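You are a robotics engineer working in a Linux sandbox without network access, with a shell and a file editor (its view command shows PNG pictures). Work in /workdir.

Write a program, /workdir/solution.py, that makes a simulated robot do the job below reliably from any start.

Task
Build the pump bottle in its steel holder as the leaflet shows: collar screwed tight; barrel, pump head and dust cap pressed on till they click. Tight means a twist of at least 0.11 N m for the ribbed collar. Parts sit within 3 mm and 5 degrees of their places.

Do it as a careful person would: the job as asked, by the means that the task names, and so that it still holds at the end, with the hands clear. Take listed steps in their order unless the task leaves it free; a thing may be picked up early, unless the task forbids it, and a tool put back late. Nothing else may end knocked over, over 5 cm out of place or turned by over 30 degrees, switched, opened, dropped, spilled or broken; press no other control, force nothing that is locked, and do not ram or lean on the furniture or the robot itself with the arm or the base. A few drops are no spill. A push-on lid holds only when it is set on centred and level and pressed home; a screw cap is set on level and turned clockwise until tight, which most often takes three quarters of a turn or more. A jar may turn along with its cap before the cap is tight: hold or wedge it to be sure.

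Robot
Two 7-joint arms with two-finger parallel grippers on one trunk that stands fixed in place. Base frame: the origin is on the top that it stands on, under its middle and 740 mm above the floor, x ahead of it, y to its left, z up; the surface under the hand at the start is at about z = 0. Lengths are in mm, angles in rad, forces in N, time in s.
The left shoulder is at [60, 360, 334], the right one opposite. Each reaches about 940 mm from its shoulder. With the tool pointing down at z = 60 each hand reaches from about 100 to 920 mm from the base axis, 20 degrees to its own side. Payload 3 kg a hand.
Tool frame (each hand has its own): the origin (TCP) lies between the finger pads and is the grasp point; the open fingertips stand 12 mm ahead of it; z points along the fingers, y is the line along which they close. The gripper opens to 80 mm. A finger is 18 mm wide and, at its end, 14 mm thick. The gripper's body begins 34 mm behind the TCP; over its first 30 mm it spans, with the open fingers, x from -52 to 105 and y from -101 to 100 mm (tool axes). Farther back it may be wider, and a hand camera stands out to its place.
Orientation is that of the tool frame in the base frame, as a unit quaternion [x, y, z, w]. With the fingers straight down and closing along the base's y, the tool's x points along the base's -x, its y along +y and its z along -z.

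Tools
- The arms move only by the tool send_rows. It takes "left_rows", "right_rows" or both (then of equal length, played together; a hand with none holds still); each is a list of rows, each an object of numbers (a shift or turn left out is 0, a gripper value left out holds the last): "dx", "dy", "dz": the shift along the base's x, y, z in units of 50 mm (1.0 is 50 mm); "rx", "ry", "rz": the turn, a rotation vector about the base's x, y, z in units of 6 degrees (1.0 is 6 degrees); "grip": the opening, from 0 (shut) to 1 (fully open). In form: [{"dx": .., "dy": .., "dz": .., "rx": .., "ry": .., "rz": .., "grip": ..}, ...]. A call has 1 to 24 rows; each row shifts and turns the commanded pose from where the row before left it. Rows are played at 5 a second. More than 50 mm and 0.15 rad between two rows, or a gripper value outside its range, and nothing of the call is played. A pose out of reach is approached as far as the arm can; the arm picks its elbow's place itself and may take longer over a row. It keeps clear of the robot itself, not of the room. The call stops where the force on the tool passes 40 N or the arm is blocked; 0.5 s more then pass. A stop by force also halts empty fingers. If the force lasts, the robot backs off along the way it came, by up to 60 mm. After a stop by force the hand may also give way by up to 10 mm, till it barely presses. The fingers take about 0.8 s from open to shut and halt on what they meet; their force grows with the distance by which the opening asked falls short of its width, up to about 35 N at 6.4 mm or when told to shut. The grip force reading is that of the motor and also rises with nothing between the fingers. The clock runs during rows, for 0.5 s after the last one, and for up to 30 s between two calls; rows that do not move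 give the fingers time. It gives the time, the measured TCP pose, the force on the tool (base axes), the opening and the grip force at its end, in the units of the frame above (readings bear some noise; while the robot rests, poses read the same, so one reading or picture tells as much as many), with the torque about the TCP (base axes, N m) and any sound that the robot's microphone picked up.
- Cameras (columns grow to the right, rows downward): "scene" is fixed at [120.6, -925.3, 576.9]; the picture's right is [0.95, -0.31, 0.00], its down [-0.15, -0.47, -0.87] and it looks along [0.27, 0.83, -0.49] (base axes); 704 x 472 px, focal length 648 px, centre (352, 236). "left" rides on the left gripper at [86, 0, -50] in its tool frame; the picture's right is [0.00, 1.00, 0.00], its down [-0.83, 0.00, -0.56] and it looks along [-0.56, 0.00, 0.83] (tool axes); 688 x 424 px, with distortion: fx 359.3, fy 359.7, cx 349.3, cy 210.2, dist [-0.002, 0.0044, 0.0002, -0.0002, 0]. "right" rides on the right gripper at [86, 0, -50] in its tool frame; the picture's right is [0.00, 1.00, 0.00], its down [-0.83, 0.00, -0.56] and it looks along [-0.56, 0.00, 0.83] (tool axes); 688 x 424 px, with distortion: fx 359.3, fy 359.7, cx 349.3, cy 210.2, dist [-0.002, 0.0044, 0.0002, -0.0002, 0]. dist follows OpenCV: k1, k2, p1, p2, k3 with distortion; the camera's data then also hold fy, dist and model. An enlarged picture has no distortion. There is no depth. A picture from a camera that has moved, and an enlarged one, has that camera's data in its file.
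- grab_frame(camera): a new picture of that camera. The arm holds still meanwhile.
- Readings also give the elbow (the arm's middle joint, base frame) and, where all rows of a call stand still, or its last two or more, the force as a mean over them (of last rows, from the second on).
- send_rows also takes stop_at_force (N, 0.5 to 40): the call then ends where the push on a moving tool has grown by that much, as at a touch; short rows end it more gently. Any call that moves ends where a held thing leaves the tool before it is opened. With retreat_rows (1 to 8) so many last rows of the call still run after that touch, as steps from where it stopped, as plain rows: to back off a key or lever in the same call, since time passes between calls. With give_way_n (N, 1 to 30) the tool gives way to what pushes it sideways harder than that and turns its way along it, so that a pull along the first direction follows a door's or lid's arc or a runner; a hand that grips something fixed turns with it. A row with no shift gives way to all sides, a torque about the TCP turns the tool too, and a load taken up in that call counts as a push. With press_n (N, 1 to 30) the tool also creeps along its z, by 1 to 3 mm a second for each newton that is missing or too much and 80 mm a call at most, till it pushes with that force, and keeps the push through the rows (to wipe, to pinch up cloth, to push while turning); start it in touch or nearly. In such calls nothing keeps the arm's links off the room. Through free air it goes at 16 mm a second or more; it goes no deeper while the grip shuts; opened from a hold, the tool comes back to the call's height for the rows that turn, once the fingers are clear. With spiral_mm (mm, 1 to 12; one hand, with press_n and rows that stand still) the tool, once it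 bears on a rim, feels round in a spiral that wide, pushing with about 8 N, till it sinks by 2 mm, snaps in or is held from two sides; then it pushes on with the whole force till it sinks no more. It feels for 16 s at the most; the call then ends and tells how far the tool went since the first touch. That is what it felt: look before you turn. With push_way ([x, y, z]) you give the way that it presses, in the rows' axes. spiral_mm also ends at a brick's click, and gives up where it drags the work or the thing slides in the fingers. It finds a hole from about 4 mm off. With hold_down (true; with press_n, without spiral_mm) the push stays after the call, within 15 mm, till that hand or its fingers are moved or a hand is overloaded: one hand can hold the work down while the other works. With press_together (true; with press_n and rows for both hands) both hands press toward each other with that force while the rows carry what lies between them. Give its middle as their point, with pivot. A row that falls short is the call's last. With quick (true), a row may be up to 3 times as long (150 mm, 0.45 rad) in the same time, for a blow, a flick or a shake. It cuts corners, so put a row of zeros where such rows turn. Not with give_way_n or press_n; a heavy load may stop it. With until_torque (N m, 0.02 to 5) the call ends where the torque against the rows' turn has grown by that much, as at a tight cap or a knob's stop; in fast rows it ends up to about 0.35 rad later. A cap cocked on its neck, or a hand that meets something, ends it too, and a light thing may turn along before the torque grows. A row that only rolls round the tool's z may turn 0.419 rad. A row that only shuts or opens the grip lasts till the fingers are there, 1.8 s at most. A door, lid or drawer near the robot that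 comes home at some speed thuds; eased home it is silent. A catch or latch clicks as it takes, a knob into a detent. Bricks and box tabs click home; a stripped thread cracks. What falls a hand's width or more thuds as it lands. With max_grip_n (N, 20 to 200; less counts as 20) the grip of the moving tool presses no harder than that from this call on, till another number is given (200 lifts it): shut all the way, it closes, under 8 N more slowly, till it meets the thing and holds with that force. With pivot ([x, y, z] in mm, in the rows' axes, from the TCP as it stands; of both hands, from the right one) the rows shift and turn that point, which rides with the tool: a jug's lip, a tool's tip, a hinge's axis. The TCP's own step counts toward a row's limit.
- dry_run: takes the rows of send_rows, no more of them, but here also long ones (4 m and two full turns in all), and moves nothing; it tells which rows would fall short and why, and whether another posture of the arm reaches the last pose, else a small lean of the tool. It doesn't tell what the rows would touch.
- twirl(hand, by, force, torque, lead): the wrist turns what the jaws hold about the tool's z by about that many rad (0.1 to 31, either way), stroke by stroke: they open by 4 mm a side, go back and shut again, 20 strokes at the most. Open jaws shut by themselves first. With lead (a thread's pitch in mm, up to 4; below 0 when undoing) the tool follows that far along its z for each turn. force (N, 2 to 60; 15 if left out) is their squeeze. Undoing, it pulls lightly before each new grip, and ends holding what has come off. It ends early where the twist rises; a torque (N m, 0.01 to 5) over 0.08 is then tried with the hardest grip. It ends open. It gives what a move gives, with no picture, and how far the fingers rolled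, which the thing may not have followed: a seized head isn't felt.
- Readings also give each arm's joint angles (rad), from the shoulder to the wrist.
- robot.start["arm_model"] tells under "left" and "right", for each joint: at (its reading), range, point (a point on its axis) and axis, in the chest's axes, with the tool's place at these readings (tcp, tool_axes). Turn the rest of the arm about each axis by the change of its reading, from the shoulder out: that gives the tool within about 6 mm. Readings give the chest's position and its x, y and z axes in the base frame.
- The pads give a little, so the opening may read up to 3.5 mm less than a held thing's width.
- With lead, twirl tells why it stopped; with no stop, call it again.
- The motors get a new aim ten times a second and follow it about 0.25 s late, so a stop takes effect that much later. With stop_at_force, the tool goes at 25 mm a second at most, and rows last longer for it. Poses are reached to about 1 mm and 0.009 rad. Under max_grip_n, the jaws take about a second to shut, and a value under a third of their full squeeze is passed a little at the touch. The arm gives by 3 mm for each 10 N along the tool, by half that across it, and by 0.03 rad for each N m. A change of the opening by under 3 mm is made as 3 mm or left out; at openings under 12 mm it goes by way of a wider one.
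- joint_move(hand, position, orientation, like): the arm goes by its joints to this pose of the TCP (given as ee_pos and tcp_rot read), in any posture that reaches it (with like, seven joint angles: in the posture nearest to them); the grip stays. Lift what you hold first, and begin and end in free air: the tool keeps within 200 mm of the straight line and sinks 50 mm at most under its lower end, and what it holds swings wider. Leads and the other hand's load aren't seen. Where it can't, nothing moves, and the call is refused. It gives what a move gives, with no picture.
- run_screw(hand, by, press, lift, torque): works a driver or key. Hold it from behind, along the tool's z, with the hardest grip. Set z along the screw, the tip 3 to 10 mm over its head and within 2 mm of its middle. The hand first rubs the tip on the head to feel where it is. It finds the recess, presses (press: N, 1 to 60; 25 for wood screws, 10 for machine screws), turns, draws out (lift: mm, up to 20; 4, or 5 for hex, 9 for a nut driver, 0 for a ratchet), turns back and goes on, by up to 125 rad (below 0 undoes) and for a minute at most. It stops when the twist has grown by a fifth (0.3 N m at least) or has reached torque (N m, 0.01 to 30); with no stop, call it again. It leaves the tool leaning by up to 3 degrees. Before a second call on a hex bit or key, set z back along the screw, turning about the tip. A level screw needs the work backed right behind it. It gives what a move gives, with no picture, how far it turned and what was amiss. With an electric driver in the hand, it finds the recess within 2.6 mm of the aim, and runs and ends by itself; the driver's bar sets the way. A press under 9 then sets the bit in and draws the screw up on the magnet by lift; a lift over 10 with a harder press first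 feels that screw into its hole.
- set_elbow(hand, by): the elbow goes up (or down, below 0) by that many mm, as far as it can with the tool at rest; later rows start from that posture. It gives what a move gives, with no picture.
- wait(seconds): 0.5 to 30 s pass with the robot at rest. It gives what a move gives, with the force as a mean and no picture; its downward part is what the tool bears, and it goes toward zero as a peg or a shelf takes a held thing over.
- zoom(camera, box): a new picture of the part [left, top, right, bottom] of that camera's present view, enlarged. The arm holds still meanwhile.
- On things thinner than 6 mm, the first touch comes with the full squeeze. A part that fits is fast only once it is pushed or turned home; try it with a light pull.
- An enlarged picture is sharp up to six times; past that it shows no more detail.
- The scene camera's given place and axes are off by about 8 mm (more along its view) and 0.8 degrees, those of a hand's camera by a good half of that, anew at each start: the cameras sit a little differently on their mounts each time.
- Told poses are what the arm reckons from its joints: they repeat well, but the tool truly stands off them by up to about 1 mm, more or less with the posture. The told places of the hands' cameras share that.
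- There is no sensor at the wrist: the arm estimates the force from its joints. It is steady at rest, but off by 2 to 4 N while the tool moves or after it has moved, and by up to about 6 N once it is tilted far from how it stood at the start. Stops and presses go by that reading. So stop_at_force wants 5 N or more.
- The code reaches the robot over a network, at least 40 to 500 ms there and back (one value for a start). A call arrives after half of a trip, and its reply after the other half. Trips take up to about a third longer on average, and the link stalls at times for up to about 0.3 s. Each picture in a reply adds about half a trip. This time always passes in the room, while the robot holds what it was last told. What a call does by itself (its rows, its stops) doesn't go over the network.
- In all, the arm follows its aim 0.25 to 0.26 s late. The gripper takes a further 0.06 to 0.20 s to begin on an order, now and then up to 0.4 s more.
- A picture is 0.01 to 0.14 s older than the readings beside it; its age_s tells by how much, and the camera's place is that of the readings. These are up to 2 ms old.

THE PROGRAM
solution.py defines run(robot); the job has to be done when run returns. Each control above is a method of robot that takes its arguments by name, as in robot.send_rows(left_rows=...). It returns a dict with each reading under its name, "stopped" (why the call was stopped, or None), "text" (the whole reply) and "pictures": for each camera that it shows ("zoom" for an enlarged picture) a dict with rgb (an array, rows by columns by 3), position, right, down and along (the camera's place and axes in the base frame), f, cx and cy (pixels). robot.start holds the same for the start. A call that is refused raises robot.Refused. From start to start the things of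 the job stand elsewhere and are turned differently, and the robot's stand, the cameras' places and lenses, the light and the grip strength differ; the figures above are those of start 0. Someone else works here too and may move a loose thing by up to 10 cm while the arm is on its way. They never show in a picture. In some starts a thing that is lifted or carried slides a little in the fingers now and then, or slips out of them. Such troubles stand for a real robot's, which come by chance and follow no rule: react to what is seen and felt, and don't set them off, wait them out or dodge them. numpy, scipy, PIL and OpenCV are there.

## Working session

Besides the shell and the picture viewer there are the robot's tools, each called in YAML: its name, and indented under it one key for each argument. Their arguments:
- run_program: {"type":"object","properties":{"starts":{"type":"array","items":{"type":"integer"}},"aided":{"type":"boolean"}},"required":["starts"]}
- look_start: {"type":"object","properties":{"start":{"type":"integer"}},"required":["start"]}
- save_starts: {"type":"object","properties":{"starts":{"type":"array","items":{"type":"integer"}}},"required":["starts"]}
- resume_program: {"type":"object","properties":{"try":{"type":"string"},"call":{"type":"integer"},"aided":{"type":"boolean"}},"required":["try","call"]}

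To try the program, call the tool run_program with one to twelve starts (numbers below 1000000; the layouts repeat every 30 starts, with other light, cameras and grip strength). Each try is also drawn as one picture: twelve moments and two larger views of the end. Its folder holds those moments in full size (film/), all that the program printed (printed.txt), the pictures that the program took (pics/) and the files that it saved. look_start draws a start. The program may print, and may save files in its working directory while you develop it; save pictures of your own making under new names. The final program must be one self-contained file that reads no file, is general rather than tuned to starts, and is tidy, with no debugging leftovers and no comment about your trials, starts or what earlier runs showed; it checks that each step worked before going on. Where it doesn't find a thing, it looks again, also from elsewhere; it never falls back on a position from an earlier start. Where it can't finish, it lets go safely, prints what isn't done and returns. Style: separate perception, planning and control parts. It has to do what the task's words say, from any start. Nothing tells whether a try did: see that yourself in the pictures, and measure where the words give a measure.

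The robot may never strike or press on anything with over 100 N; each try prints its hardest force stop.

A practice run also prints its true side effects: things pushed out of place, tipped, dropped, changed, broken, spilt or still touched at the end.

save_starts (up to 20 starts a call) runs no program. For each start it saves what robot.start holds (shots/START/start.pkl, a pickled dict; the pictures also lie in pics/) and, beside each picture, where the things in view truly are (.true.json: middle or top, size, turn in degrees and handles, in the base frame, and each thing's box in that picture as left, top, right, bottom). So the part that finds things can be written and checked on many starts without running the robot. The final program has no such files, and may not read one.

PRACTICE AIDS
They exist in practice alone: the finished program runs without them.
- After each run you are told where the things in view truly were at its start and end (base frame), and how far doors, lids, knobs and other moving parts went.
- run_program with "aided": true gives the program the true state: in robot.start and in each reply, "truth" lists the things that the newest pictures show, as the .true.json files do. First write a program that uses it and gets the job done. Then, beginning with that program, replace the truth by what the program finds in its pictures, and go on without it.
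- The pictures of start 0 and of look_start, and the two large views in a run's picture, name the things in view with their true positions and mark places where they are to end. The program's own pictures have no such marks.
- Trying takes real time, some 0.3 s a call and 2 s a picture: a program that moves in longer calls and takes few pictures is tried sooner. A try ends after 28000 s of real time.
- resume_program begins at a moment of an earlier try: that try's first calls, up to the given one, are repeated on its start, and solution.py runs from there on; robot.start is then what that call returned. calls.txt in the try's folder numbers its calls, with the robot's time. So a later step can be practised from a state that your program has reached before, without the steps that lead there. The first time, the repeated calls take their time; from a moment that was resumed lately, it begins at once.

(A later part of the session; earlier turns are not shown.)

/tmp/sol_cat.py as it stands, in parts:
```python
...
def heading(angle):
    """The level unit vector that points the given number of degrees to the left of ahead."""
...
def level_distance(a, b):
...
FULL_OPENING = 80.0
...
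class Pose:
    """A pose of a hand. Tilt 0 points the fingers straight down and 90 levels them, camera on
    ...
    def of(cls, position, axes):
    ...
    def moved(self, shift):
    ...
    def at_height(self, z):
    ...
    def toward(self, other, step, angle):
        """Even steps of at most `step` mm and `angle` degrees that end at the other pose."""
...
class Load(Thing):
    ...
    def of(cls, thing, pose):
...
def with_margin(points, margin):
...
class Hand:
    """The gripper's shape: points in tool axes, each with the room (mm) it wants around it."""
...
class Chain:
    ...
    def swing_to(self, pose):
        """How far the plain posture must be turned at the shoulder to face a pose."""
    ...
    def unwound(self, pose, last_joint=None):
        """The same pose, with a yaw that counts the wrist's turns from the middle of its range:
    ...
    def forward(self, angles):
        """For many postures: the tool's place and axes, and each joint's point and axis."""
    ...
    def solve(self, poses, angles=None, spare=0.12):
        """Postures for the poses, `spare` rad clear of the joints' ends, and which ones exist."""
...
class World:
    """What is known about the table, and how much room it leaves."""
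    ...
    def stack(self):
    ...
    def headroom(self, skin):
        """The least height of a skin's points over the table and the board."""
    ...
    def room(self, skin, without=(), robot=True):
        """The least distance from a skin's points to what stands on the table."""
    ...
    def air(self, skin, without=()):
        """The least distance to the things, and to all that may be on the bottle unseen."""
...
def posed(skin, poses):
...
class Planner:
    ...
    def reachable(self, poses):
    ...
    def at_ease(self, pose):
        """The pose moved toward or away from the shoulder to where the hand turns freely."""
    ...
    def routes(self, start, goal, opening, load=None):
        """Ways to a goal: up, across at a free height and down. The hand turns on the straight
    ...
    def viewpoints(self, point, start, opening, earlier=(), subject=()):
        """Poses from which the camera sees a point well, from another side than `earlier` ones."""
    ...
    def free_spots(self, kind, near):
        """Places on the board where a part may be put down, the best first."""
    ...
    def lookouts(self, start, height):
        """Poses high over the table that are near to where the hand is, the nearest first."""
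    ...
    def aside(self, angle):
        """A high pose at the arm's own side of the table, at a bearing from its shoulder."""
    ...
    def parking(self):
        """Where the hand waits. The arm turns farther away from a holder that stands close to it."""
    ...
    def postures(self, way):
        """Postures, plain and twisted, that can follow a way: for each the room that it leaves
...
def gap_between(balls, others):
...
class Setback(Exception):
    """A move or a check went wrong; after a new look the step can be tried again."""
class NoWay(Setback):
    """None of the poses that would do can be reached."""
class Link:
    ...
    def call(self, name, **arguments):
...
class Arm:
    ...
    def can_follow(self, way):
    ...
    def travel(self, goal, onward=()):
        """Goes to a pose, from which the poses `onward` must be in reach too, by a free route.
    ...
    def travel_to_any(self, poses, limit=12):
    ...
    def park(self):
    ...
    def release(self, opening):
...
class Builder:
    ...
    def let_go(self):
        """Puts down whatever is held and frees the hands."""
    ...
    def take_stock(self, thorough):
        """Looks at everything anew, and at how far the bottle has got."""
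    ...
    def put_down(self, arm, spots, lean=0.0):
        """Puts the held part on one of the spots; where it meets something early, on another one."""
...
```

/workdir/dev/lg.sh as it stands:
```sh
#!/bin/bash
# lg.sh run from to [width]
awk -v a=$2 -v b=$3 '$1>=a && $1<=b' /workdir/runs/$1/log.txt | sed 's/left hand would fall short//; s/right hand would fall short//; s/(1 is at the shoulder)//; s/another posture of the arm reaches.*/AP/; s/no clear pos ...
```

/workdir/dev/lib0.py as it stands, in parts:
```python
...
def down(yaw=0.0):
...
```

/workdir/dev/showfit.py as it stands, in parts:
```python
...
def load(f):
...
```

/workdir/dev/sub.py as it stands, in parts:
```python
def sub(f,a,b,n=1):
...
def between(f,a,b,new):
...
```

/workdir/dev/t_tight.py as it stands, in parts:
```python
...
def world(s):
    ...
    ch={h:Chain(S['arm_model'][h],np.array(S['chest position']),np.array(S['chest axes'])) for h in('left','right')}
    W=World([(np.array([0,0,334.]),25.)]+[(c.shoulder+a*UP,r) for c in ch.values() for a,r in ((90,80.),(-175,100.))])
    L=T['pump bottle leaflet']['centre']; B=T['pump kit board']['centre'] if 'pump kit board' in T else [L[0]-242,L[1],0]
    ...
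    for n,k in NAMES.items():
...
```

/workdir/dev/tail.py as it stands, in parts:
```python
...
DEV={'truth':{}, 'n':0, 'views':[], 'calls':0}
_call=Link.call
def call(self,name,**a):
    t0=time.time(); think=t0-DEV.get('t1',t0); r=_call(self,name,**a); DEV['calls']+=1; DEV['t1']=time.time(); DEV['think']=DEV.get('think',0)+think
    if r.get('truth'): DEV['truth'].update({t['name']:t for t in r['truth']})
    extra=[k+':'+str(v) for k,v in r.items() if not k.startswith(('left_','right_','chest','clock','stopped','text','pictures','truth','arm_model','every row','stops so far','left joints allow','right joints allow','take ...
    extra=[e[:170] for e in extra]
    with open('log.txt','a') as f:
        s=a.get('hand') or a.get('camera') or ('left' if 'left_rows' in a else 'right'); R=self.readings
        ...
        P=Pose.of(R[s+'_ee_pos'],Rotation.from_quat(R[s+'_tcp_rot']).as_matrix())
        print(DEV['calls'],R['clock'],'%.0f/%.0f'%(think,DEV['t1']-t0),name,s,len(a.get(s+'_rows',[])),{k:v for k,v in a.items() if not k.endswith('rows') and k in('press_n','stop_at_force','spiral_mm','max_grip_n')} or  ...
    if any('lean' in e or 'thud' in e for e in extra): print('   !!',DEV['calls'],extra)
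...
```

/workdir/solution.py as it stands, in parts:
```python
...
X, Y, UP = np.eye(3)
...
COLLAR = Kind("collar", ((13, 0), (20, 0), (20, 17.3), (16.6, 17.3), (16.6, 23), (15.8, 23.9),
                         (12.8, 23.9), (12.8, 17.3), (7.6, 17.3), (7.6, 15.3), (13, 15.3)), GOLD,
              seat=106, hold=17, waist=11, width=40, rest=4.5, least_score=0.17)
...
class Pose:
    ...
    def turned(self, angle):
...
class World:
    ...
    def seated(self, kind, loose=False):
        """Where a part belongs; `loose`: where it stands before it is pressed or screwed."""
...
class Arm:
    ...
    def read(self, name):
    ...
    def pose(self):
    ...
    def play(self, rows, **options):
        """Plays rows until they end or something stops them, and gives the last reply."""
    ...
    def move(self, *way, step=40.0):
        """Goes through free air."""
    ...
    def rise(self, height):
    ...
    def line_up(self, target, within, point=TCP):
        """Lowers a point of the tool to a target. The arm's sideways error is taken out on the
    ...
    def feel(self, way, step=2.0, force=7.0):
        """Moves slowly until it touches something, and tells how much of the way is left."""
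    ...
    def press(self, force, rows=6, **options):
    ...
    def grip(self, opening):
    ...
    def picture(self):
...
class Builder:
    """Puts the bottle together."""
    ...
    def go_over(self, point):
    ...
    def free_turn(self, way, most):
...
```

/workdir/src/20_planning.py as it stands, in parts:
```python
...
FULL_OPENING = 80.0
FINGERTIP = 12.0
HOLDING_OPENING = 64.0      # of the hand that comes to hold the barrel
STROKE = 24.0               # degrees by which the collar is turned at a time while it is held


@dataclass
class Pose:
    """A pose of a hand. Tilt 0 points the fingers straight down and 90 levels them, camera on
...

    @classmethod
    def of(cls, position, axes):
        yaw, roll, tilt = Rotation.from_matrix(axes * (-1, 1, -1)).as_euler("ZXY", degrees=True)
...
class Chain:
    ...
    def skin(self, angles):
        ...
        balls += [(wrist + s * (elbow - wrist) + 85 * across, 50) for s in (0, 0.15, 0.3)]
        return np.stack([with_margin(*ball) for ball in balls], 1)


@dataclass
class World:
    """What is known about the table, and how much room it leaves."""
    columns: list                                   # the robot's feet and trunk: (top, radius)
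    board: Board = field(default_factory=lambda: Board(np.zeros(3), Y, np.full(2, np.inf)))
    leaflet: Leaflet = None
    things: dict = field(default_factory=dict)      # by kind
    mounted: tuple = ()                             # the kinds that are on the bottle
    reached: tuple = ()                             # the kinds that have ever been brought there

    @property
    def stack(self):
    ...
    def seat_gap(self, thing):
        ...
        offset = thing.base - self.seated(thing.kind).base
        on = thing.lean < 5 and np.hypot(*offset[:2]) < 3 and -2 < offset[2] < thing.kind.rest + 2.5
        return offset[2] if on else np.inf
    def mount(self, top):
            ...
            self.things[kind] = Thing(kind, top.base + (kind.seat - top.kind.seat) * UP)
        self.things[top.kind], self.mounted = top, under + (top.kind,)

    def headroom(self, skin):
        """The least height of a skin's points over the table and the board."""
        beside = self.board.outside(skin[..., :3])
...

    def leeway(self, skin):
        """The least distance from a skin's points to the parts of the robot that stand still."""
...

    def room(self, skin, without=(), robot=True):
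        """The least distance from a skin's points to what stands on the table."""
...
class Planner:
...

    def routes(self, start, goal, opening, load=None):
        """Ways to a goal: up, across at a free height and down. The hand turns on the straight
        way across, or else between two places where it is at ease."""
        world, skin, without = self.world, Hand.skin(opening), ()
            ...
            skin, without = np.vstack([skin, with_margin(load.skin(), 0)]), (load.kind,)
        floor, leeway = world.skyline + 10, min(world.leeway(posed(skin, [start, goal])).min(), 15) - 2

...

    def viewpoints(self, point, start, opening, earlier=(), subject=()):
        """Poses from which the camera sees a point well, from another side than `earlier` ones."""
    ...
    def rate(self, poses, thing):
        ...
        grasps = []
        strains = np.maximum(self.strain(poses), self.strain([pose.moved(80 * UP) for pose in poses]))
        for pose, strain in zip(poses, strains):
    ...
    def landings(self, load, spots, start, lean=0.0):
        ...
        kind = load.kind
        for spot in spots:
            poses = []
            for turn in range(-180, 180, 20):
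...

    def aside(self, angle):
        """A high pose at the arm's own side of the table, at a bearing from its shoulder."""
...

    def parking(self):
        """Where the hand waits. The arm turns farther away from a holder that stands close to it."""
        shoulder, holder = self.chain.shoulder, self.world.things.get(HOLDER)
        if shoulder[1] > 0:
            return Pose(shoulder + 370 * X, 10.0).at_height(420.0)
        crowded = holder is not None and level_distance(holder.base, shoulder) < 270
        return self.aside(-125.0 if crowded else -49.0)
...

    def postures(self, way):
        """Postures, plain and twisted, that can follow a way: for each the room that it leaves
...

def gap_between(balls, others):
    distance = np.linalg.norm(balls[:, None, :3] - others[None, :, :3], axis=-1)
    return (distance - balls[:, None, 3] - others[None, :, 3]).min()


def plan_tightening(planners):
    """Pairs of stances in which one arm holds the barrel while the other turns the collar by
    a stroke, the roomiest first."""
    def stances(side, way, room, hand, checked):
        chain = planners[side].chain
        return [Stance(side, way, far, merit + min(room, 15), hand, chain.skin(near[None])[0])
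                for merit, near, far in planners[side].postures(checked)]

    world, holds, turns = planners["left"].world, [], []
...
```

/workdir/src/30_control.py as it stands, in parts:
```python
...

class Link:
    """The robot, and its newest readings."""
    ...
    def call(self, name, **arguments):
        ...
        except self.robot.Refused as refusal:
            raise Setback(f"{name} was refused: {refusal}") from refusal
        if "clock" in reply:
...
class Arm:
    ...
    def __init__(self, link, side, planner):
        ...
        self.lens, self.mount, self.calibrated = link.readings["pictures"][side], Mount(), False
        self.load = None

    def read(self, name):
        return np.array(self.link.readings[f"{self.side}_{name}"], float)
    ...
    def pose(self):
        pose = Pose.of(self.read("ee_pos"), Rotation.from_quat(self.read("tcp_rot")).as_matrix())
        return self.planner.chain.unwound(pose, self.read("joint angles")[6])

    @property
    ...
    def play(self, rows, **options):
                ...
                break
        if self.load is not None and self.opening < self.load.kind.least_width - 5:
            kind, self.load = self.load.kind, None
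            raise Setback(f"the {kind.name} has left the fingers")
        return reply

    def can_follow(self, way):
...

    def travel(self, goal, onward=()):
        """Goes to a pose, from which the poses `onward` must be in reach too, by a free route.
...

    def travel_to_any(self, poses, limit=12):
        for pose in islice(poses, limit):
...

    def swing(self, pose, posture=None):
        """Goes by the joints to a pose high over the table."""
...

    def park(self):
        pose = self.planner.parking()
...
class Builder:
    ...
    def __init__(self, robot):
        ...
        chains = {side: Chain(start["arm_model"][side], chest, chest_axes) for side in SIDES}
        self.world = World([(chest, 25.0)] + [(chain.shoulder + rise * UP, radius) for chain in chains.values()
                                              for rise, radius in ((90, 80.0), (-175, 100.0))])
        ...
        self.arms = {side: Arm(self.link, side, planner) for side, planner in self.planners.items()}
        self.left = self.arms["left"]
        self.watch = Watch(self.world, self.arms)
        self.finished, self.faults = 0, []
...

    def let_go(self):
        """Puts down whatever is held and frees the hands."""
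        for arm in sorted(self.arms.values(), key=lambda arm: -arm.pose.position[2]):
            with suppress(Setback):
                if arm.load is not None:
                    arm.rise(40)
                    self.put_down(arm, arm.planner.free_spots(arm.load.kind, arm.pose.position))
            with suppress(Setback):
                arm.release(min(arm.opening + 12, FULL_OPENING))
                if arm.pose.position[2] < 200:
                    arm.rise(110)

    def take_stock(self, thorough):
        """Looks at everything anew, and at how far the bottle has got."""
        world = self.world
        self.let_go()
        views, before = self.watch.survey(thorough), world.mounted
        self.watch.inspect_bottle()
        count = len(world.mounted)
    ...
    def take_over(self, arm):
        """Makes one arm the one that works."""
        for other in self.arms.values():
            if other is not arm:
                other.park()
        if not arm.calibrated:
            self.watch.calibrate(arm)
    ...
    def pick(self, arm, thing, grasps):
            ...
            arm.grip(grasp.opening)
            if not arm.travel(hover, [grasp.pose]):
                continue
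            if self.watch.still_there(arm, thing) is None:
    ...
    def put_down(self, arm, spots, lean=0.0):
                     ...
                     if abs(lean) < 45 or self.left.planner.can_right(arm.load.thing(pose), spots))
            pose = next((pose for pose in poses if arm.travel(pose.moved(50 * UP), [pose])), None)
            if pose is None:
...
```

```bash
cd /workdir && dev/lg.sh 032_start14 74 87 170; echo; dev/lg.sh 032_start14 249 266 210; echo; dev/lg.sh 032_start14 507 530 210
```

```text
74   sr left 3 [187. -77.6 73. ] -149.3 -0.2 -0.3 [0.4, -2.0, 3.0] 38.4
75   sr left 1 [187.1 -77.7 65.3] -149.4 -0.2 -0.3 [0.0, -2.1, 1.1] 38.4
76   sr left 2 [187.8 -78.8 60.7] -149.3 -0.2 -0.3 [1.1, -0.3, 2.2] 38.4
77   sr left 2 [186.3 -78.1 57.3] -149.3 -0.2 -0.3 [1.9, -0.5, 2.3] 38.4
78   sr left 2 [187.7 -78.8 52.8] -149.4 -0.2 -0.3 [0.1, 0.7, 1.0] 38.4
79   sr left 2 [187.1 -77.7 65.2] -149.4 -0.2 -0.3 [0.5, -0.9, 0.1] 38.4
80   sr left 2 [187.5 -78.5 60.5] -149.3 -0.2 -0.3 [0.5, -0.1, 1.7] 38.4
81   sr left 2 [186.8 -77.6 56.7] -149.4 -0.2 -0.3 [1.0, -1.3, 2.3] 38.4
82   sr left 2 [187.1 -78.4 52.8] -149.4 -0.2 -0.3 [0.2, -1.3, 1.7] 38.4
83   sr left 8 {'F': 7.0} [187.2 -78.5 48.2] -149.3 -0.2 -0.3 [1.2, 0.0, 2.3] 38.4 stopped in row 5 (left hand): touch
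84   sr left 6 {'F': 7.0} [187.1 -78.4 48.1] -149.3 -0.2 -0.3 [-0.1, 0.8, 1.8] 38.4 stopped in row 3 (left hand): touch
85   sr left 6 {'press_n': 10, 'spiral_mm': 3} [188.3 -81.9 42. ] -148.7 -0.0 -0.3 [4.2, 1.7, 5.9] 38.4 ['the left tool went since the first touch:[1.3, -3.5, 0.0]']
86   sr left 8 {'press_n': 2} [187.3 -81.4 42.2] -149.3 0.1 -0.2 [2.4, -0.2, 1.5] 38.4
87   sr left 1 [187.3 -81.3 42.1] -149.1 -0.3 -0.3 [0.4, -0.9, 0.1] 53.6

249   sr left 1 [319.9 19.9 87.7] -91.6 0.1 0.1 [0.5, -0.9, 2.2] 39.3
250   sr left 2 [320.5 19.4 113.1] -91.6 0.1 0.2 [0.5, -1.4, -0.2] 39.3
251   dry_run left 7 [320.5 19.4 113.1] -91.6 0.1 0.2 [0.5, -1.4, -0.2] 39.3
252   sr left 2 [320.2 19.4 153. ] -91.7 0.1 0.1 [0.4, -1.4, -0.5] 39.3
253   sr left 7 [206.1 -67.2 184.4] -91.7 0.1 0.1 [-0.6, -1.7, 0.4] 39.1 ["left hand out of reach, approached as far as the arm can:row 7 (row 7: X robot's body; short by 24.0 mm and 0.0 rad)"]
254   sr left 1 [206.2 -67.2 184.3] -91.7 0.1 0.1 [-0.8, -1.6, 0.0] 39.1 ["left hand out of reach, approached as far as the arm can:row 1 (row 1: X robot's body; short by 24.0 mm and 0.0 rad)"]
255   dry_run left 6 [206.2 -67.2 184.3] -91.7 0.1 0.1 [-0.8, -1.6, 0.0] 39.1 [":row 2, 3, 4 (row 2: X robot's body; short by 12.0 mm and 0.244 rad; AP
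256   dry_run left 8 [206.2 -67.2 184.3] -91.7 0.1 0.1 [-0.8, -1.6, 0.0] 39.1 [":row 1, 2, 3, 4, 5, 6 (row 1: X robot's body; short by 50.0 mm and 0.0 rad; AP
257   dry_run left 7 [206.2 -67.2 184.3] -91.7 0.1 0.1 [-0.8, -1.6, 0.0] 39.1 [":row 2, 3, 4, 5 (row 2: X robot's body; short by 8.0 mm and 0.175 rad; AP
258   dry_run left 9 [206.2 -67.2 184.3] -91.7 0.1 0.1 [-0.8, -1.6, 0.0] 39.1 [":row 1, 2, 3, 4, 5, 6, 7 (row 1: X robot's body; short by 50.0 mm and 0.0 rad; AP
259   dry_run left 9 [206.2 -67.2 184.3] -91.7 0.1 0.1 [-0.8, -1.6, 0.0] 39.1 [":row 2, 3, 4, 5, 6, 7 (row 2: X robot's body; short by 5.0 mm and 0.209 rad; AP
260   dry_run left 11 [206.2 -67.2 184.3] -91.7 0.1 0.1 [-0.8, -1.6, 0.0] 39.1 [":row 1, 2, 3, 4, 5, 6, 7, 8, 9 (row 1: X robot's body; short by 50.0 mm and 0.0 rad; AP
261   dry_run left 8 [206.2 -67.2 184.3] -91.7 0.1 0.1 [-0.8, -1.6, 0.0] 39.1 [":row 2, 3, 4, 5, 6 (row 2: X robot's body; short by 6.0 mm and 0.244 rad; AP
262   dry_run left 10 [206.2 -67.2 184.3] -91.7 0.1 0.1 [-0.8, -1.6, 0.0] 39.1 [":row 1, 2, 3, 4, 5, 6, 7, 8 (row 1: X robot's body; short by 50.0 mm and 0.0 rad; AP
263   dry_run left 10 [206.2 -67.2 184.3] -91.7 0.1 0.1 [-0.8, -1.6, 0.0] 39.1 [":row 2, 3, 4, 5, 6, 7, 8 (row 2: X robot's body; short by 4.0 mm and 0.244 rad; AP
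264   dry_run left 12 [206.2 -67.2 184.3] -91.7 0.1 0.1 [-0.8, -1.6, 0.0] 39.1 [":row 1, 2, 3, 4, 5, 6, 7, 8, 9, 10 (row 1: X robot's body; short by 50.0 mm and 0.0 rad; AP
265   dry_run left 11 [206.2 -67.2 184.3] -91.7 0.1 0.1 [-0.8, -1.6, 0.0] 39.1 [":row 2, 3, 4, 5, 6, 7, 8, 9 (row 2: X robot's body; short by 3.0 mm and 0.209 rad; AP
266   dry_run left 13 [206.2 -67.2 184.3] -91.7 0.1 0.1 [-0.8, -1.6, 0.0] 39.1 [":row 1, 2, 3, 4, 5, 6, 7, 8, 9, 10, 11 (row 1: X robot's body; short by 50.0 mm and 0.0 rad; another posture of the arm rea"]

507   sr left 3 {'press_n': 15} [189.8 -84.4 133.1] 61.6 -0.2 0.1 [-0.3, 0.6, 16.7] 38.8
508   sr left 8 {'press_n': 2} [189.1 -83.3 133.5] 61.3 -0.2 0.1 [-0.5, -1.7, 0.9] 38.8
509   sr left 1 [189.2 -83.3 133.5] 61.5 -0.2 0.1 [-0.2, -1.4, 0.6] 53.7
510   sr left 3 [189.8 -85.2 182.4] 61.7 -0.5 -0.0 [0.1, -0.8, 0.7] 53.7
511   dry_run left 4 [189.8 -85.2 182.4] 61.7 -0.5 -0.0 [0.1, -0.8, 0.7] 53.7 [':row 2, 3, 4 (row 2: joint 1, 7 at its end ; short by 22.0 mm and 0.279 rad; AP
512   dry_run left 5 [189.8 -85.2 182.4] 61.7 -0.5 -0.0 [0.1, -0.8, 0.7] 53.7 [':row 1, 2, 3, 4, 5 (row 1: joint 1, 7 at its end ; short by 51.0 mm and 0.0 rad; AP
513   dry_run left 7 [189.8 -85.2 182.4] 61.7 -0.5 -0.0 [0.1, -0.8, 0.7] 53.7 [':row 2, 3, 4, 5, 6 (row 2: joint 1, 7 at its end ; short by 11.0 mm and 0.209 rad; AP
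514   dry_run left 9 [189.8 -85.2 182.4] 61.7 -0.5 -0.0 [0.1, -0.8, 0.7] 53.7 [':row 1, 2, 3, 4, 5, 6, 7, 8, 9 (row 1: joint 1, 7 at its end ; short by 51.0 mm and 0.0 rad; another posture of the arm re']
515   dry_run left 6 [189.8 -85.2 182.4] 61.7 -0.5 -0.0 [0.1, -0.8, 0.7] 53.7 [':row 2, 3, 4 (row 2: joint 1, 7 at its end ; short by 12.0 mm and 0.279 rad; AP
516   dry_run left 7 [189.8 -85.2 182.4] 61.7 -0.5 -0.0 [0.1, -0.8, 0.7] 53.7 [':row 1, 2, 3, 4, 5, 6, 7 (row 1: joint 1, 7 at its end ; short by 51.0 mm and 0.0 rad; AP
517   dry_run left 8 [189.8 -85.2 182.4] 61.7 -0.5 -0.0 [0.1, -0.8, 0.7] 53.7 [':row 2, 3 (row 2: joint 1, 7 at its end ; short by 9.0 mm and 0.279 rad; AP
518   dry_run left 9 [189.8 -85.2 182.4] 61.7 -0.5 -0.0 [0.1, -0.8, 0.7] 53.7 [':row 1, 2, 3, 4, 5, 6, 7, 8, 9 (row 1: joint 1, 7 at its end ; short by 51.0 mm and 0.0 rad; another posture of the arm re']
519   dry_run left 10 [189.8 -85.2 182.4] 61.7 -0.5 -0.0 [0.1, -0.8, 0.7] 53.7 [':row 2, 3 (row 2: joint 1, 7 at its end ; short by 7.0 mm and 0.279 rad; AP
520   dry_run left 11 [189.8 -85.2 182.4] 61.7 -0.5 -0.0 [0.1, -0.8, 0.7] 53.7 [':row 1, 2, 3, 4, 5, 6, 7, 8, 9, 10, 11 (row 1: joint 1, 7 at its end ; short by 51.0 mm and 0.0 rad; another posture of th']
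521   dry_run left 4 [189.8 -85.2 182.4] 61.7 -0.5 -0.0 [0.1, -0.8, 0.7] 53.7 [':row 2, 3, 4 (row 2: joint 1, 7 at its end ; short by 47.0 mm and 0.279 rad; AP
522   dry_run left 5 [189.8 -85.2 182.4] 61.7 -0.5 -0.0 [0.1, -0.8, 0.7] 53.7 [':row 1, 2, 3, 4, 5 (row 1: joint 1, 7 at its end ; short by 51.0 mm and 0.0 rad; AP
523   dry_run left 12 [189.8 -85.2 182.4] 61.7 -0.5 -0.0 [0.1, -0.8, 0.7] 53.7 [':row 2, 3 (row 2: joint 1, 7 at its end ; short by 6.0 mm and 0.279 rad; AP
524   dry_run left 13 [189.8 -85.2 182.4] 61.7 -0.5 -0.0 [0.1, -0.8, 0.7] 53.7 [':row 1, 2, 3, 4, 5, 6, 7, 8, 9, 10, 11, 12, 13 (row 1: joint 1, 7 at its end ; short by 51.0 mm and 0.0 rad; another postu']
525   dry_run left 6 [189.8 -85.2 182.4] 61.7 -0.5 -0.0 [0.1, -0.8, 0.7] 53.7 [':row 2, 3, 4, 5, 6 (row 2: joint 1, 7 at its end ; short by 24.0 mm and 0.279 rad; AP
526   dry_run left 7 [189.8 -85.2 182.4] 61.7 -0.5 -0.0 [0.1, -0.8, 0.7] 53.7 [':row 1, 2, 3, 4, 5, 6, 7 (row 1: joint 1, 7 at its end ; short by 51.0 mm and 0.0 rad; AP
527   dry_run left 15 [189.8 -85.2 182.4] 61.7 -0.5 -0.0 [0.1, -0.8, 0.7] 53.7 [':row 2, 3 (row 2: joint 1, 7 at its end ; short by 5.0 mm and 0.175 rad; AP
528   dry_run left 17 [189.8 -85.2 182.4] 61.7 -0.5 -0.0 [0.1, -0.8, 0.7] 53.7 [':row 1, 2, 3, 4, 5, 6, 7, 8, 9, 10, 11, 12, 13, 14, 15, 16, 17 (row 1: joint 1, 7 at its end ; short by 51.0 mm and 0.0 ra']
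529   dry_run left 15 [189.8 -85.2 182.4] 61.7 -0.5 -0.0 [0.1, -0.8, 0.7] 53.7 [':row 2, 3, 4, 5, 6, 7, 8, 9, 10, 11, 12, 13, 14, 15 (row 2: joint 1, 7 at its end ; short by 4.0 mm and 0.122 rad; another']
530   dry_run left 17 [189.8 -85.2 182.4] 61.7 -0.5 -0.0 [0.1, -0.8, 0.7] 53.7 [':row 1, 2, 3, 4, 5, 6, 7, 8, 9, 10, 11, 12, 13, 14, 15, 16, 17 (row 1: joint 1, 7 at its end ; short by 51.0 mm and 0.0 ra']
```

```bash
cd /workdir && python - <<'E'
exec(open('dev/sub.py').read())
sub('t',"""t0=time.time(); think=t0-DEV.get('t1',t0); r=_call(self,name,**a); DEV['calls']+=1;""","""t0=time.time(); think=t0-DEV.get('t1',t0)
    try: r=_call(self,name,**a)
    except Setback as e:
        print(DEV['calls'],0,0,'REFUSED',a.get('hand'),np.round(a.get('position',0)),np.round(a.get('like',0),2),str(e)[:260],file=open('log.txt','a')); raise
    DEV['calls']+=1;""")
sub('t',"""(r.get('stopped') or '')[:60],extra or '',file=f)""","""'q'+','.join('%.1f'%q for q in R[s+'_joint angles']) if name in('send_rows','joint_move') else '',(r.get('stopped') or '')[:60],extra or '',file=f)""")
E
cat > build.sh <<'E'
#!/bin/bash
# build.sh [dev [resume-state [experiment]]]
cd /workdir; cat src/*.py > solution.py
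if [ "$1" = dev ]; then cat dev/tail.py >> solution.py; echo "RESUME='$2'" >> solution.py; [ -n "$3" ] && cat $3 >> solution.py; fi
python -m py_compile solution.py && python -m pyflakes solution.py 2>/dev/null; wc -l solution.py
E
cat > dev/x_single.py <<'E'
def build(self):
    arm,world=self.left,self.world
    print('right q',self.arms['right'].read('joint angles')); print(self.link.robot.start['arm_model']['left']['range'])
    seat=world.seated(COLLAR).base
    def yaws():
        arm.picture(); return {n[:8]:t.get('yaw') for n,t in DEV['truth'].items() if n in('steel bottle holder','bottle foot','frosted barrel','ribbed collar')}
    print(yaws())
    arm.grip(COLLAR.girth+14); self.go_over(seat+(COLLAR.hold+45)*UP); arm.line_up(seat+(COLLAR.hold+28)*UP,0.6)
    arm.move(arm.pose,arm.pose.turned(self.free_turn(1,60)))
    arm.feel(seat+(COLLAR.hold+2)*UP-arm.pose.position,step=4.0,force=8.0)
    def steps(n,d,**o):
        T=[]
        for _ in range(n):
            arm.play([{'rz':-d/6}],**o); T.append(arm.read('torque')[2])
        return np.array(T)
    print('free',steps(8,1)); print('free3',steps(4,3))
    arm.grip(0); print('shut',arm.read('torque'))
    print('nopress',steps(8,1),yaws())
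    for F in (15,30):
        arm.press(F); print(F,arm.read('force'),arm.read('torque')); print(steps(10,1.5,press_n=F),arm.read('force'),yaws())
    arm.press(30,hold_down=True); print('held',arm.read('force'),arm.read('torque'))
    r=arm.play([{'rz':-1/6}]*20,press_n=30,until_torque=0.25); print(r['text'][:900],yaws())
    arm.press(2,rows=8); arm.grip(54); arm.rise(50); print(yaws())
Builder.build=build
E
./build.sh dev /workdir/runs/032_start16/state_tighten_345.pkl dev/x_single.py
```

```text
2109 solution.py
```

resume_program:
  try: "032_start16"
  call: 345
  aided: true

```text
start 16: the program ran to its end; ended at 488 s after 62 calls; force stops 0; side effects: none; picture: runs/033_start16/film.png
truly, at the start (base frame, mm): steel bottle holder middle [180.0, -223.0, 18.0], turned 170.0 degrees; bottle foot middle [275.0, -169.0, 24.0], turned -65.0 degrees; piston middle [157.0, -60.0, 16.0], turned -42.0 degrees; pump middle [222.0, -144.0, 32.0], turned -74.0 degrees; frosted barrel middle [341.0, -132.0, 29.0], turned 176.0 degrees; ribbed collar middle [264.0, -241.0, 21.0], turned -104.0 degrees; pump head middle [402.0, -15.0, 22.0], turned -55.0 degrees; dust cap middle [356.0, -269.0, 27.0], turned -52.0 degrees; pump bottle leaflet middle [534.0, -53.0, 133.0], turned -89.0 degrees; pump kit board middle [287.0, -70.0, 12.0], turned -90.0 degrees
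truly, at the end (base frame, mm): steel bottle holder middle [181.0, -225.0, 18.0], turned 170.0 degrees; bottle foot middle [181.0, -224.0, 34.0], turned -91.0 degrees; piston middle [181.0, -224.0, 50.0], turned 171.0 degrees; pump middle [181.0, -225.0, 130.0], turned -132.0 degrees; frosted barrel middle [181.0, -224.0, 82.0], turned -16.0 degrees; ribbed collar middle [181.0, -224.0, 128.0], turned 135.0 degrees; pump kit board middle [287.0, -70.0, 12.0], turned -90.0 degrees; pump bottle leaflet middle [534.0, -53.0, 133.0], turned -89.0 degrees
end call 407 clock 488.1 real 143 think 0 rss 113
```

```bash
cd /workdir && cat runs/033_start16/out.txt | cut -c1-1100; head -12 runs/033_start16/log.txt | cut -c1-220
```

```text
right q [-2.08 -0.13 -0.1   1.99 -0.01  1.28  0.01]
[[-2.86234, 2.86234], [-1.72788, 1.72788], [-2.86234, 2.86234], [0.10472, 3.03687], [-2.86234, 2.86234], [-0.57596, 3.12414], [-3.64774, 2.07694]]
{'steel bo': 170.0, 'bottle f': -73.0, 'frosted ': 3.0, 'ribbed c': -162.0}
free [ 0.17  0.19  0.17  0.14  0.03  0.   -0.02  0.02]
free3 [ 0.1   0.06 -0.08 -0.03]
shut [-0.05  0.17 -0.02]
nopress [ 0.07  0.1   0.04 -0.02  0.04  0.02  0.02  0.01] {'steel bo': 170.0, 'bottle f': -81.0, 'frosted ': -5.0, 'ribbed c': -170.0}
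15 [-0.9  1.9 15.3] [0.04 0.08 0.01]
[-0.05 -0.06 -0.05 -0.08 -0.11 -0.06 -0.13 -0.05 -0.06 -0.13] [-0.7  0.3 13.6] {'steel bo': 170.0, 'bottle f': -84.0, 'frosted ': -8.0, 'ribbed c': 175.0}
30 [-1.4  6.8 29.6] [0.19 0.14 0.03]
[ 0.12  0.06 -0.04  0.02 -0.02 -0.08  0.05 -0.03 -0.06 -0.09] [-2.1  3.3 28.4] {'steel bo': 170.0, 'bottle f': -86.0, 'frosted ': -10.0, 'ribbed c': 155.0}
held [-1.9  3.3 29.6] [ 0.26  0.04 -0.08]
clock: 483.3
left_ee_pos: [180.6, -227.4, 127.2]
left_tcp_rot: [0.996, 0.092, 0.0, 0.004]
left_force: [-2.1, 3.4, 27.7]
left_torque: [0.19, 0.14, 0.09]
left_opening: 38.9
left_grip_force: 25.0
left_joint angles: [0.824, 0.513, 0.559, 2.025, -0.412, 0.703, -1.318]
left_elbow: [175.0, 172.0, 575.0]
right_ee_pos: [-237.5, -786.4, 420.4]
right_tcp_rot: [0.887, 0.463, 0.001, 0.002]
right_force: [-2.6, -0.4, 2.3]
right_torque: [0.15, -0.34, 0.11]
right_opening: 80.0
right_grip_force: 0.0
right_joint angles: [-2.073, -0.133, -0.101, 1.991, -0.009, 1.281, 0.007]
right_elbow: [34.1, -391.1, 657.9]
left joints allow a turn about the tool's z of: [0.175, -1.571]
chest position: [-0.1, 0.2, 333.9]
chest axes: [[1.0, 0.0, 0.0002], [0.0, 1.0, -0.0003], [-0.0002, 0.0003, 1.0]] {'steel bo': 170.0, 'bottle f': -91.0, 'frosted ': -16.0, 'ribbed c': 135.0}
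{'steel bo': 170.0, 'bottle f': -91.0, 'frosted ': -16.0, 'ribbed c': 135.0}
end call 407 clock 488.1 real 143 think 0 rss 113
346 430.3 0/1 grab_frame left 0  [ 192.6 -189.4  216.6] -109.4 -15.0 -0.3 [1.0, 0.1, -1.3] 54.2   
347 430.3 0/0 dry_run left 3  [ 192.6 -189.4  216.6] -109.4 -15.0 -0.3 [1.0, 0.1, -1.3] 54.2   
348 432.0 0/1 send_rows left 3  [ 179.9 -224.7  176.8] -109.2 0.2 0.3 [0.5, 0.8, -2.8] 54.2 q1.0,0.4,0.4,2.0,-0.2,0.8,-0.4  
349 432.8 0/0 send_rows left 1  [ 179.8 -224.7  172.5] -109.3 0.2 0.1 [-1.2, 0.2, 0.3] 54.2 q1.0,0.4,0.4,2.0,-0.2,0.8,-0.4  
350 433.8 0/0 send_rows left 2  [ 179.8 -224.7  167.3] -109.3 0.2 0.3 [1.1, -0.7, -1.8] 54.2 q1.0,0.4,0.4,2.0,-0.2,0.8,-0.4  
351 434.7 0/0 send_rows left 2  [ 179.7 -224.3  164.4] -109.3 0.2 0.3 [-0.4, -0.4, 0.1] 54.2 q1.0,0.4,0.4,2.0,-0.2,0.8,-0.4  
352 434.7 0/0 dry_run left 3  [ 179.7 -224.3  164.4] -109.3 0.2 0.3 [-0.4, -0.4, 0.1] 54.2   
353 436.2 0/1 send_rows left 4  [ 179.8 -224.2  164. ] -91.6 0.1 0.2 [-0.7, -1.0, 0.4] 54.2 q1.0,0.4,0.3,2.0,-0.2,0.8,-0.1  
354 438.4 0/1 send_rows left 8 {'stop_at_force': 8.0} [ 179.7 -224.6  133.9] -91.8 0.2 0.2 [-0.5, 0.8, -1.1] 54.2 q1.0,0.4,0.3,2.0,-0.2,0.7,-0.1  
355 439.1 0/0 send_rows left 1  [ 179.6 -224.6  133.9] -92.8 0.1 0.2 [2.1, -0.1, -0.3] 54.2 q1.0,0.4,0.3,2.0,-0.2,0.7,-0.1  
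356 439.9 0/0 send_rows left 1  [ 179.5 -224.6  133.9] -93.5 0.1 0.2 [1.2, 0.0, 0.5] 54.2 q1.0,0.4,0.3,2.0,-0.2,0.7,-0.1  
357 440.7 0/0 send_rows left 1  [ 179.6 -224.6  133.8] -94.5 0.1 0.2 [0.7, -1.0, 0.9] 54.2 q1.0,0.4,0.3,2.0,-0.2,0.7,-0.1  
```

```bash
cd /workdir && cp -r src /tmp/src_before_wall && python - <<'E'
exec(open('dev/sub.py').read())
# ---- planning
sub('p','''    @classmethod
    def skin(cls, opening):''','''    # The same roughly, as balls (middle and radius).
    BALLS = np.array([(0, -32, -10, 30), (0, 32, -10, 30), (0, -68, -70, 50), (0, 0, -70, 55), (0, 68, -70, 50),
                      (86, 0, -68, 32), (0, -45, -130, 58), (0, 40, -130, 58), (0, 0, -200, 55), (0, 0, -265, 55)],
                     float)

    @classmethod
    def skin(cls, opening):''')
sub('p','''        return np.stack([with_margin(*ball) for ball in balls], 1)

''','''        return np.stack([with_margin(*ball) for ball in balls], 1)

    def body(self, angles, hand=Hand.BALLS):
        """Balls that cover the whole arm in each posture: three for the upper arm come first."""
        tcp, tool, points, _ = self.forward(angles)
        upper = [with_margin(points[:, 1] + s * (points[:, 3] - points[:, 1]), 70) for s in (0.4, 0.7, 1)]
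        placed = np.dstack([tcp[:, None] + hand[:, :3] @ tool.transpose(0, 2, 1), np.tile(hand[:, 3], (len(tcp), 1))])
        return np.concatenate([np.stack(upper, 1), self.skin(angles), placed], 1)

    def pose(self, angles):
        tcp, tool, _, _ = self.forward(angles[None])
        return Pose.of(tcp[0], tool[0])

''')
between('p','''    def leeway(self, skin):''','''    def room(self''','''    def wall_gap(self, points):
        """How far the points are in front of the wall that the leaflet stands against."""
        away = np.cross(self.board.length, UP)
        edge = self.leaflet.foot @ away if self.leaflet else self.board.middle @ away + self.board.half[1]
        return edge + LEAFLET_DEPTH - points @ away

    def leeway(self, skin):
        """The least distance from a skin's points to the wall and to the robot's fixed parts."""
        gaps = [np.maximum(np.linalg.norm(skin[..., :2] - top[:2], axis=-1) - radius, skin[..., 2] - top[2])
                for top, radius in self.columns]
        return (np.min(gaps + [self.wall_gap(skin[..., :3])], 0) - skin[..., 3]).min(-1)

''')
sub('p','''FINGERTIP = 12.0
''','''FINGERTIP = 12.0
LEAFLET_DEPTH = 220.0       # with its stand
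''')
between('p','''        floor, leeway = world.skyline + 10''','''    def viewpoints(''','''        leeway = min(world.leeway(posed(skin, [start, goal])).min(), 15) - 2

        def lowest(end, eased, heights):
            for z in heights:
                a, b = (pose.at_height(max(z, pose.position[2])) for pose in (start, end))
                way = [a, self.at_ease(a), self.at_ease(b), b] if eased else [a, b]
                swept = posed(skin, [a] + [pose for p, q in zip(way, way[1:]) for pose in p.toward(q, 20, 10)])
                if (world.headroom(swept).min() > (10 if low else world.skyline + 10)
                        and world.leeway(swept).min() > leeway and world.air(swept, without).min() > 14):
                    return z, way + [end]
            return np.inf, None

        if not self.reachable([goal])[0]:
            return
        turn, heights = self.turn(start, goal), np.arange(min(start.position[2], goal.position[2]), 480, 20)
        uneasy = any(level_distance(self.at_ease(pose).position, pose.position) > 20 for pose in (start, goal))
        for turn in (turn, turn - np.copysign(360, turn))[:1 + (abs(turn) > 150)]:
            end, tried = replace(goal, yaw=start.yaw + turn), {}
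            for eased in (False, True) * 2 if uneasy else (False,) * 2:
                z, way = lowest(end, eased, heights[heights > tried.get(eased, -np.inf)])
                tried[eased] = z + 90
                if way is not None and self.chain.solve(way[1:])[1].all() and (
                        z <= start.position[2] or self.chain.solve(way[:1])[1].all()):
                    yield way

    def joint_paths(self, angles, posture, others, load=None):
        """Ways by the joints to a posture, straight or through a third one, that keep the arm
        clear of the room and of the balls `others`; the shortest first."""
        world, chain, hand, without = self.world, self.chain, Hand.BALLS, ()
        if load is not None:
            hand, without = np.vstack([hand, with_margin(load.skin()[::4], 5)]), (load.kind,)

        def gaps(postures):
            body = chain.body(postures, hand)
            limbs, fist = body[:, 3:], body[:, -len(hand):]
            spread = np.linalg.norm((body[..., :3] - chain.shoulder)[..., :2], axis=-1) + body[..., 3]
            return np.c_[world.headroom(limbs) - world.skyline, world.air(limbs, without), world.leeway(limbs),
                         gap_between(body, others), gap_between(fist, body[:, :2]), 760 - spread.max(1)]

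        random, mixes = np.random.default_rng(0), (0, 0.5, 1)
        vias = angles + random.choice(mixes, (200, 7)) * (posture - angles)
        vias += random.normal(size=vias.shape) * (0.3, 0.4, 0.3, 0.4, 0.2, 0.5, 0.2)
        vias = np.clip(vias, chain.limits[:, 0] + 0.15, chain.limits[:, 1] - 0.15)
        lengths = np.linalg.norm(vias - angles, axis=1) + np.linalg.norm(vias - posture, axis=1)
        least = np.minimum(gaps(np.array([angles, posture])).min(0) - 4, 25)
        for corners in [[angles, posture]] + [[angles, via, posture] for via in vias[np.argsort(lengths)]]:
            if (gaps(between_postures(corners, 0.08)) > least).all():
                yield between_postures(corners, 0.8)

''')
sub('p','''    def routes(self, start, goal, opening, load=None):
        """Ways to a goal: up, across at a free height and down. The hand turns on the straight
        way across, or else between two places where it is at ease."""''','''    def routes(self, start, goal, opening, load=None, low=False):
        """Ways to a goal: up, across and down. The hand turns on the straight way across, or else
        between two places where it is at ease. Unless `low`, it crosses higher than any loose part."""''')
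between('p','''    def aside(self, angle):''','''    def postures(self, way):''','''    def parking(self):
        """Where the hand waits, high up and turned away from the board."""
        angle = 0.0 if self.chain.shoulder[1] > 0 else -125.0
        return Pose(self.chain.shoulder + (370 if angle == 0 else 480) * heading(angle), angle).at_height(420.0)

''')
between('p','''def gap_between(balls, others):''','''def plan_tightening''','')
sub('p','''@dataclass
class Grasp:''','''def gap_between(balls, others):
    distance = np.linalg.norm(balls[..., :, None, :3] - others[..., None, :, :3], axis=-1)
    return (distance - balls[..., :, None, 3] - others[..., None, :, 3]).min((-1, -2))


def between_postures(corners, step):
    """Postures at most `step` rad apart that lead from the first of the corners through the others."""
    return np.vstack([np.linspace(a, b, int(np.abs(b - a).max() / step) + 2)[1:]
                      for a, b in zip(corners, corners[1:])])


@dataclass
class Grasp:''')
sub('p','''pose.moved(80 * UP) for pose in poses]))''','''pose.moved(130 * UP) for pose in poses]))''')
# ---- control
between('c','''    def travel(self, goal, onward=()):''','''    def travel_to_any(''','''    def travel(self, goal, onward=(), low=False):
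        """Goes to a pose, from which the poses `onward` must be in reach too, by a free route.
        Tells whether there was one."""
        for second_go in (False, True):
            hindered = False
            for lifted, *across, end in self.planner.routes(self.pose, goal, self.opening, self.load, low):
                hindered = True
                if self.can_follow([lifted, *across, end] + [pose.turned(end.yaw - goal.yaw) for pose in onward]):
                    with suppress(NoWay):
                        if lifted.position[2] > self.pose.position[2] + 3:
                            self.move(lifted, step=25)
                        self.move(lifted, *across, step=40 if self.load is None else 30)
                        if end.position[2] < across[-1].position[2] - 1:
                            self.move(end, step=18)
                        return True
                    break
            if second_go or not hindered or not self.straighten():
                return False

''')
between('c','''    def swing(self, pose, posture=None):''','''    def park(self):''','''    def by_joints(self, pose, posture):
        """Goes by the joints to a pose, in the given posture. Tells whether there was a way."""
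        chain = self.planner.chain
        others = self.other.planner.chain.body(self.other.angles[None])[0]
        for tried in range(5):
            path = next(islice(self.planner.joint_paths(self.angles, posture, others, self.load), tried, None), None)
            if path is None:
                break
            with suppress(Refusal):
                for angles, end in zip(path, [chain.pose(angles) for angles in path[:-1]] + [pose]):
                    reply = self.link.call("joint_move", hand=self.side, position=end.position.tolist(),
                                           orientation=Rotation.from_matrix(end.axes).as_quat().tolist(),
                                           like=angles.tolist())
                    self.check_grip()
                    if reply["stopped"]:
                        raise Setback(f"the {self.side} arm met something: {reply['stopped']}")
                return True
        return False

    def straighten(self):
        """Undoes the twist that the arm has taken on, near where the hand is. Tells whether it did."""
        here, chain = self.pose, self.planner.chain
        inward = np.sign(chain.unwound(replace(here, yaw=chain.plain_yaw + chain.swing_to(here))).yaw - here.yaw)
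        poses = [here.moved(rise * UP).turned(inward * turn) for rise in (0, 60, 140) for turn in (0, 60)]
        for pose, posture, found in zip(poses, *chain.solve(poses)):
            if found:
                if np.abs(posture - self.angles).max() < 0.4:
                    break
                if self.planner.world.air(chain.body(posture[None]))[0] > 5 and self.by_joints(pose, posture):
                    return True
        return False

    def swing(self, pose, posture=None):
        """Goes up, and then by the joints to a pose high over the table."""
        if self.pose.position[2] < 300:
            with suppress(NoWay):
                self.travel_to_any(self.planner.lookouts(self.pose, 320), limit=17)
        if not self.by_joints(pose, self.planner.chain.solve([pose])[0][0] if posture is None else posture):
            raise NoWay(f"the {self.side} arm finds no way round")

''')
sub('c','''        if self.load is not None and self.opening < self.load.kind.least_width - 5:
            kind, self.load = self.load.kind, None
            raise Setback(f"the {kind.name} has left the fingers")
        return reply
''','''        self.check_grip()
        return reply

    def check_grip(self):
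        if self.load is not None and self.opening < self.load.kind.least_width - 5:
            kind, self.load = self.load.kind, None
            raise Setback(f"the {kind.name} has left the fingers")
''')
sub('c','''class Link:''','''class Refusal(Setback):
    """The robot would not take a call."""


class Link:''')
sub('c','''raise Setback(f"{name} was refused''','''raise Refusal(f"{name} was refused''')
sub('c','''        self.load = None

    def read(self, name):''','''        self.load, self.other = None, None

    def read(self, name):''')
sub('c','''        return self.planner.chain.unwound(pose, self.read("joint angles")[6])
''','''        return self.planner.chain.unwound(pose, self.angles[6])

    @property
    def angles(self):
        return self.read("joint angles")
''')
sub('c','''        self.left = self.arms["left"]
''','''        self.left, right = self.arms.values()
        self.left.other, right.other = right, self.left
''')
sub('c','''World([(chest, 25.0)]''','''World([(chest + 600 * UP, 25.0)]''')
sub('c','''        for other in self.arms.values():
            if other is not arm:
                other.park()
        if not arm.calibrated:''','''        arm.other.park()
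        if not arm.calibrated:''')
between('c','''    def let_go(self):''','''    def take_stock(''','''    def let_go(self):
        """Puts down whatever is held, if need be right where it is, and frees the hands."""
        for arm in sorted(self.arms.values(), key=lambda arm: -arm.pose.position[2]):
            with suppress(Setback):
                if arm.load is not None:
                    arm.rise(40)
            with suppress(Setback):
                if arm.load is not None:
                    self.put_down(arm, arm.planner.free_spots(arm.load.kind, arm.pose.position))
            with suppress(Setback):
                if arm.load is not None:
                    arm.feel(-arm.load.thing(arm.pose).skin()[:, 2].min() * UP, step=4.0, force=8.0)
            with suppress(Setback):
                arm.release(min(arm.opening + 12, FULL_OPENING))
                if arm.pose.position[2] < 200:
                    arm.rise(110)

''')
sub('c','''            if not arm.travel(hover, [grasp.pose]):
''','''            if not arm.travel(hover, [grasp.pose, grasp.pose.moved(130 * UP)]):
''')
sub('c','''        for spot in spots:
            poses = (pose for pose in islice(arm.planner.landings''','''        for low, spot in product((False, True), spots):
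            poses = (pose for pose in islice(arm.planner.landings''')
sub('c','''arm.travel(pose.moved(50 * UP), [pose])), None)''','''arm.travel(pose.moved(50 * UP), [pose], low)), None)''')
# ---- the stack follows its topmost part
sub('p','''        self.things[top.kind], self.mounted = top, under + (top.kind,)
''','''        self.things[top.kind], self.mounted = top, under + (top.kind,)
        for thing in self.stack[:-1]:
            thing.base = np.r_[top.base[:2], thing.base[2]]
''')
sub('p','''np.hypot(*offset[:2]) < 3 and''','''np.hypot(*offset[:2]) < 6 and''')
E
./build.sh; sed -i 's/W=World(\[(np.array(\[0,0,334.\]),25.)\]/W=World([(np.array([0,0,934.]),25.)]/' dev/t_tight.py; grep -n "World(" dev/*.py | cut -c1-140; cat dev/t_plan.py
```

```text
2092 solution.py
dev/t_tight.py:11:    W=World([(np.array([0,0,934.]),25.)]+[(c.shoulder+a*UP,r) for c in ch.values() for a,r in ((90,80.),(-175,100.))])
from t_tight import *
for s in map(int,sys.argv[1:] or range(30)):
    W,ch=world(s); PL={h:Planner(W,ch[h]) for h in ch}; pl=PL['left']; o='%2d'%s; t0=time.time()
    for k in STEPS:
        for rep in range(4):
            if k not in W.things: break
            th=W.things[k]; st=Pose(th.base+120*UP,-60)
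            g=pl.top_grasps(th,st) if th.lean<8 else []
            if g: o+=' %s%d/%.0f'%(k.name[:2],len(g),g[0].merit); break
            sp=pl.free_spots(k,th.middle); c=next(choose_carriers(PL,th,sp),None)
            if not c: o+=' %s NONE'%k.name[:2]; break
            p=PL[c[0]]; trs=list(p.transfers(th,st,sp,c[1])); tr=trs[0]; ld=Load.of(th,tr[0].pose)
            l=next(p.landings(ld,sp,tr[0].pose,tr[1])); W.things[k]=ld.thing(l)
            if W.things[k].lean<45: W.things[k]=Thing(k,np.r_[W.things[k].base[:2],9])
            o+=' [%s%d y%d t%d>%d l%d m%.0f]'%(c[0][0],len(trs),wrap(tr[0].pose.yaw),tr[0].pose.tilt,l.tilt,tr[1],tr[0].merit)
        W.mount(W.seated(k))
        if k is COLLAR:
            P=plan_tightening(PL); o+=' H%d'%len(P)
    print(o,'%.0fs'%(time.time()-t0),flush=True)
```

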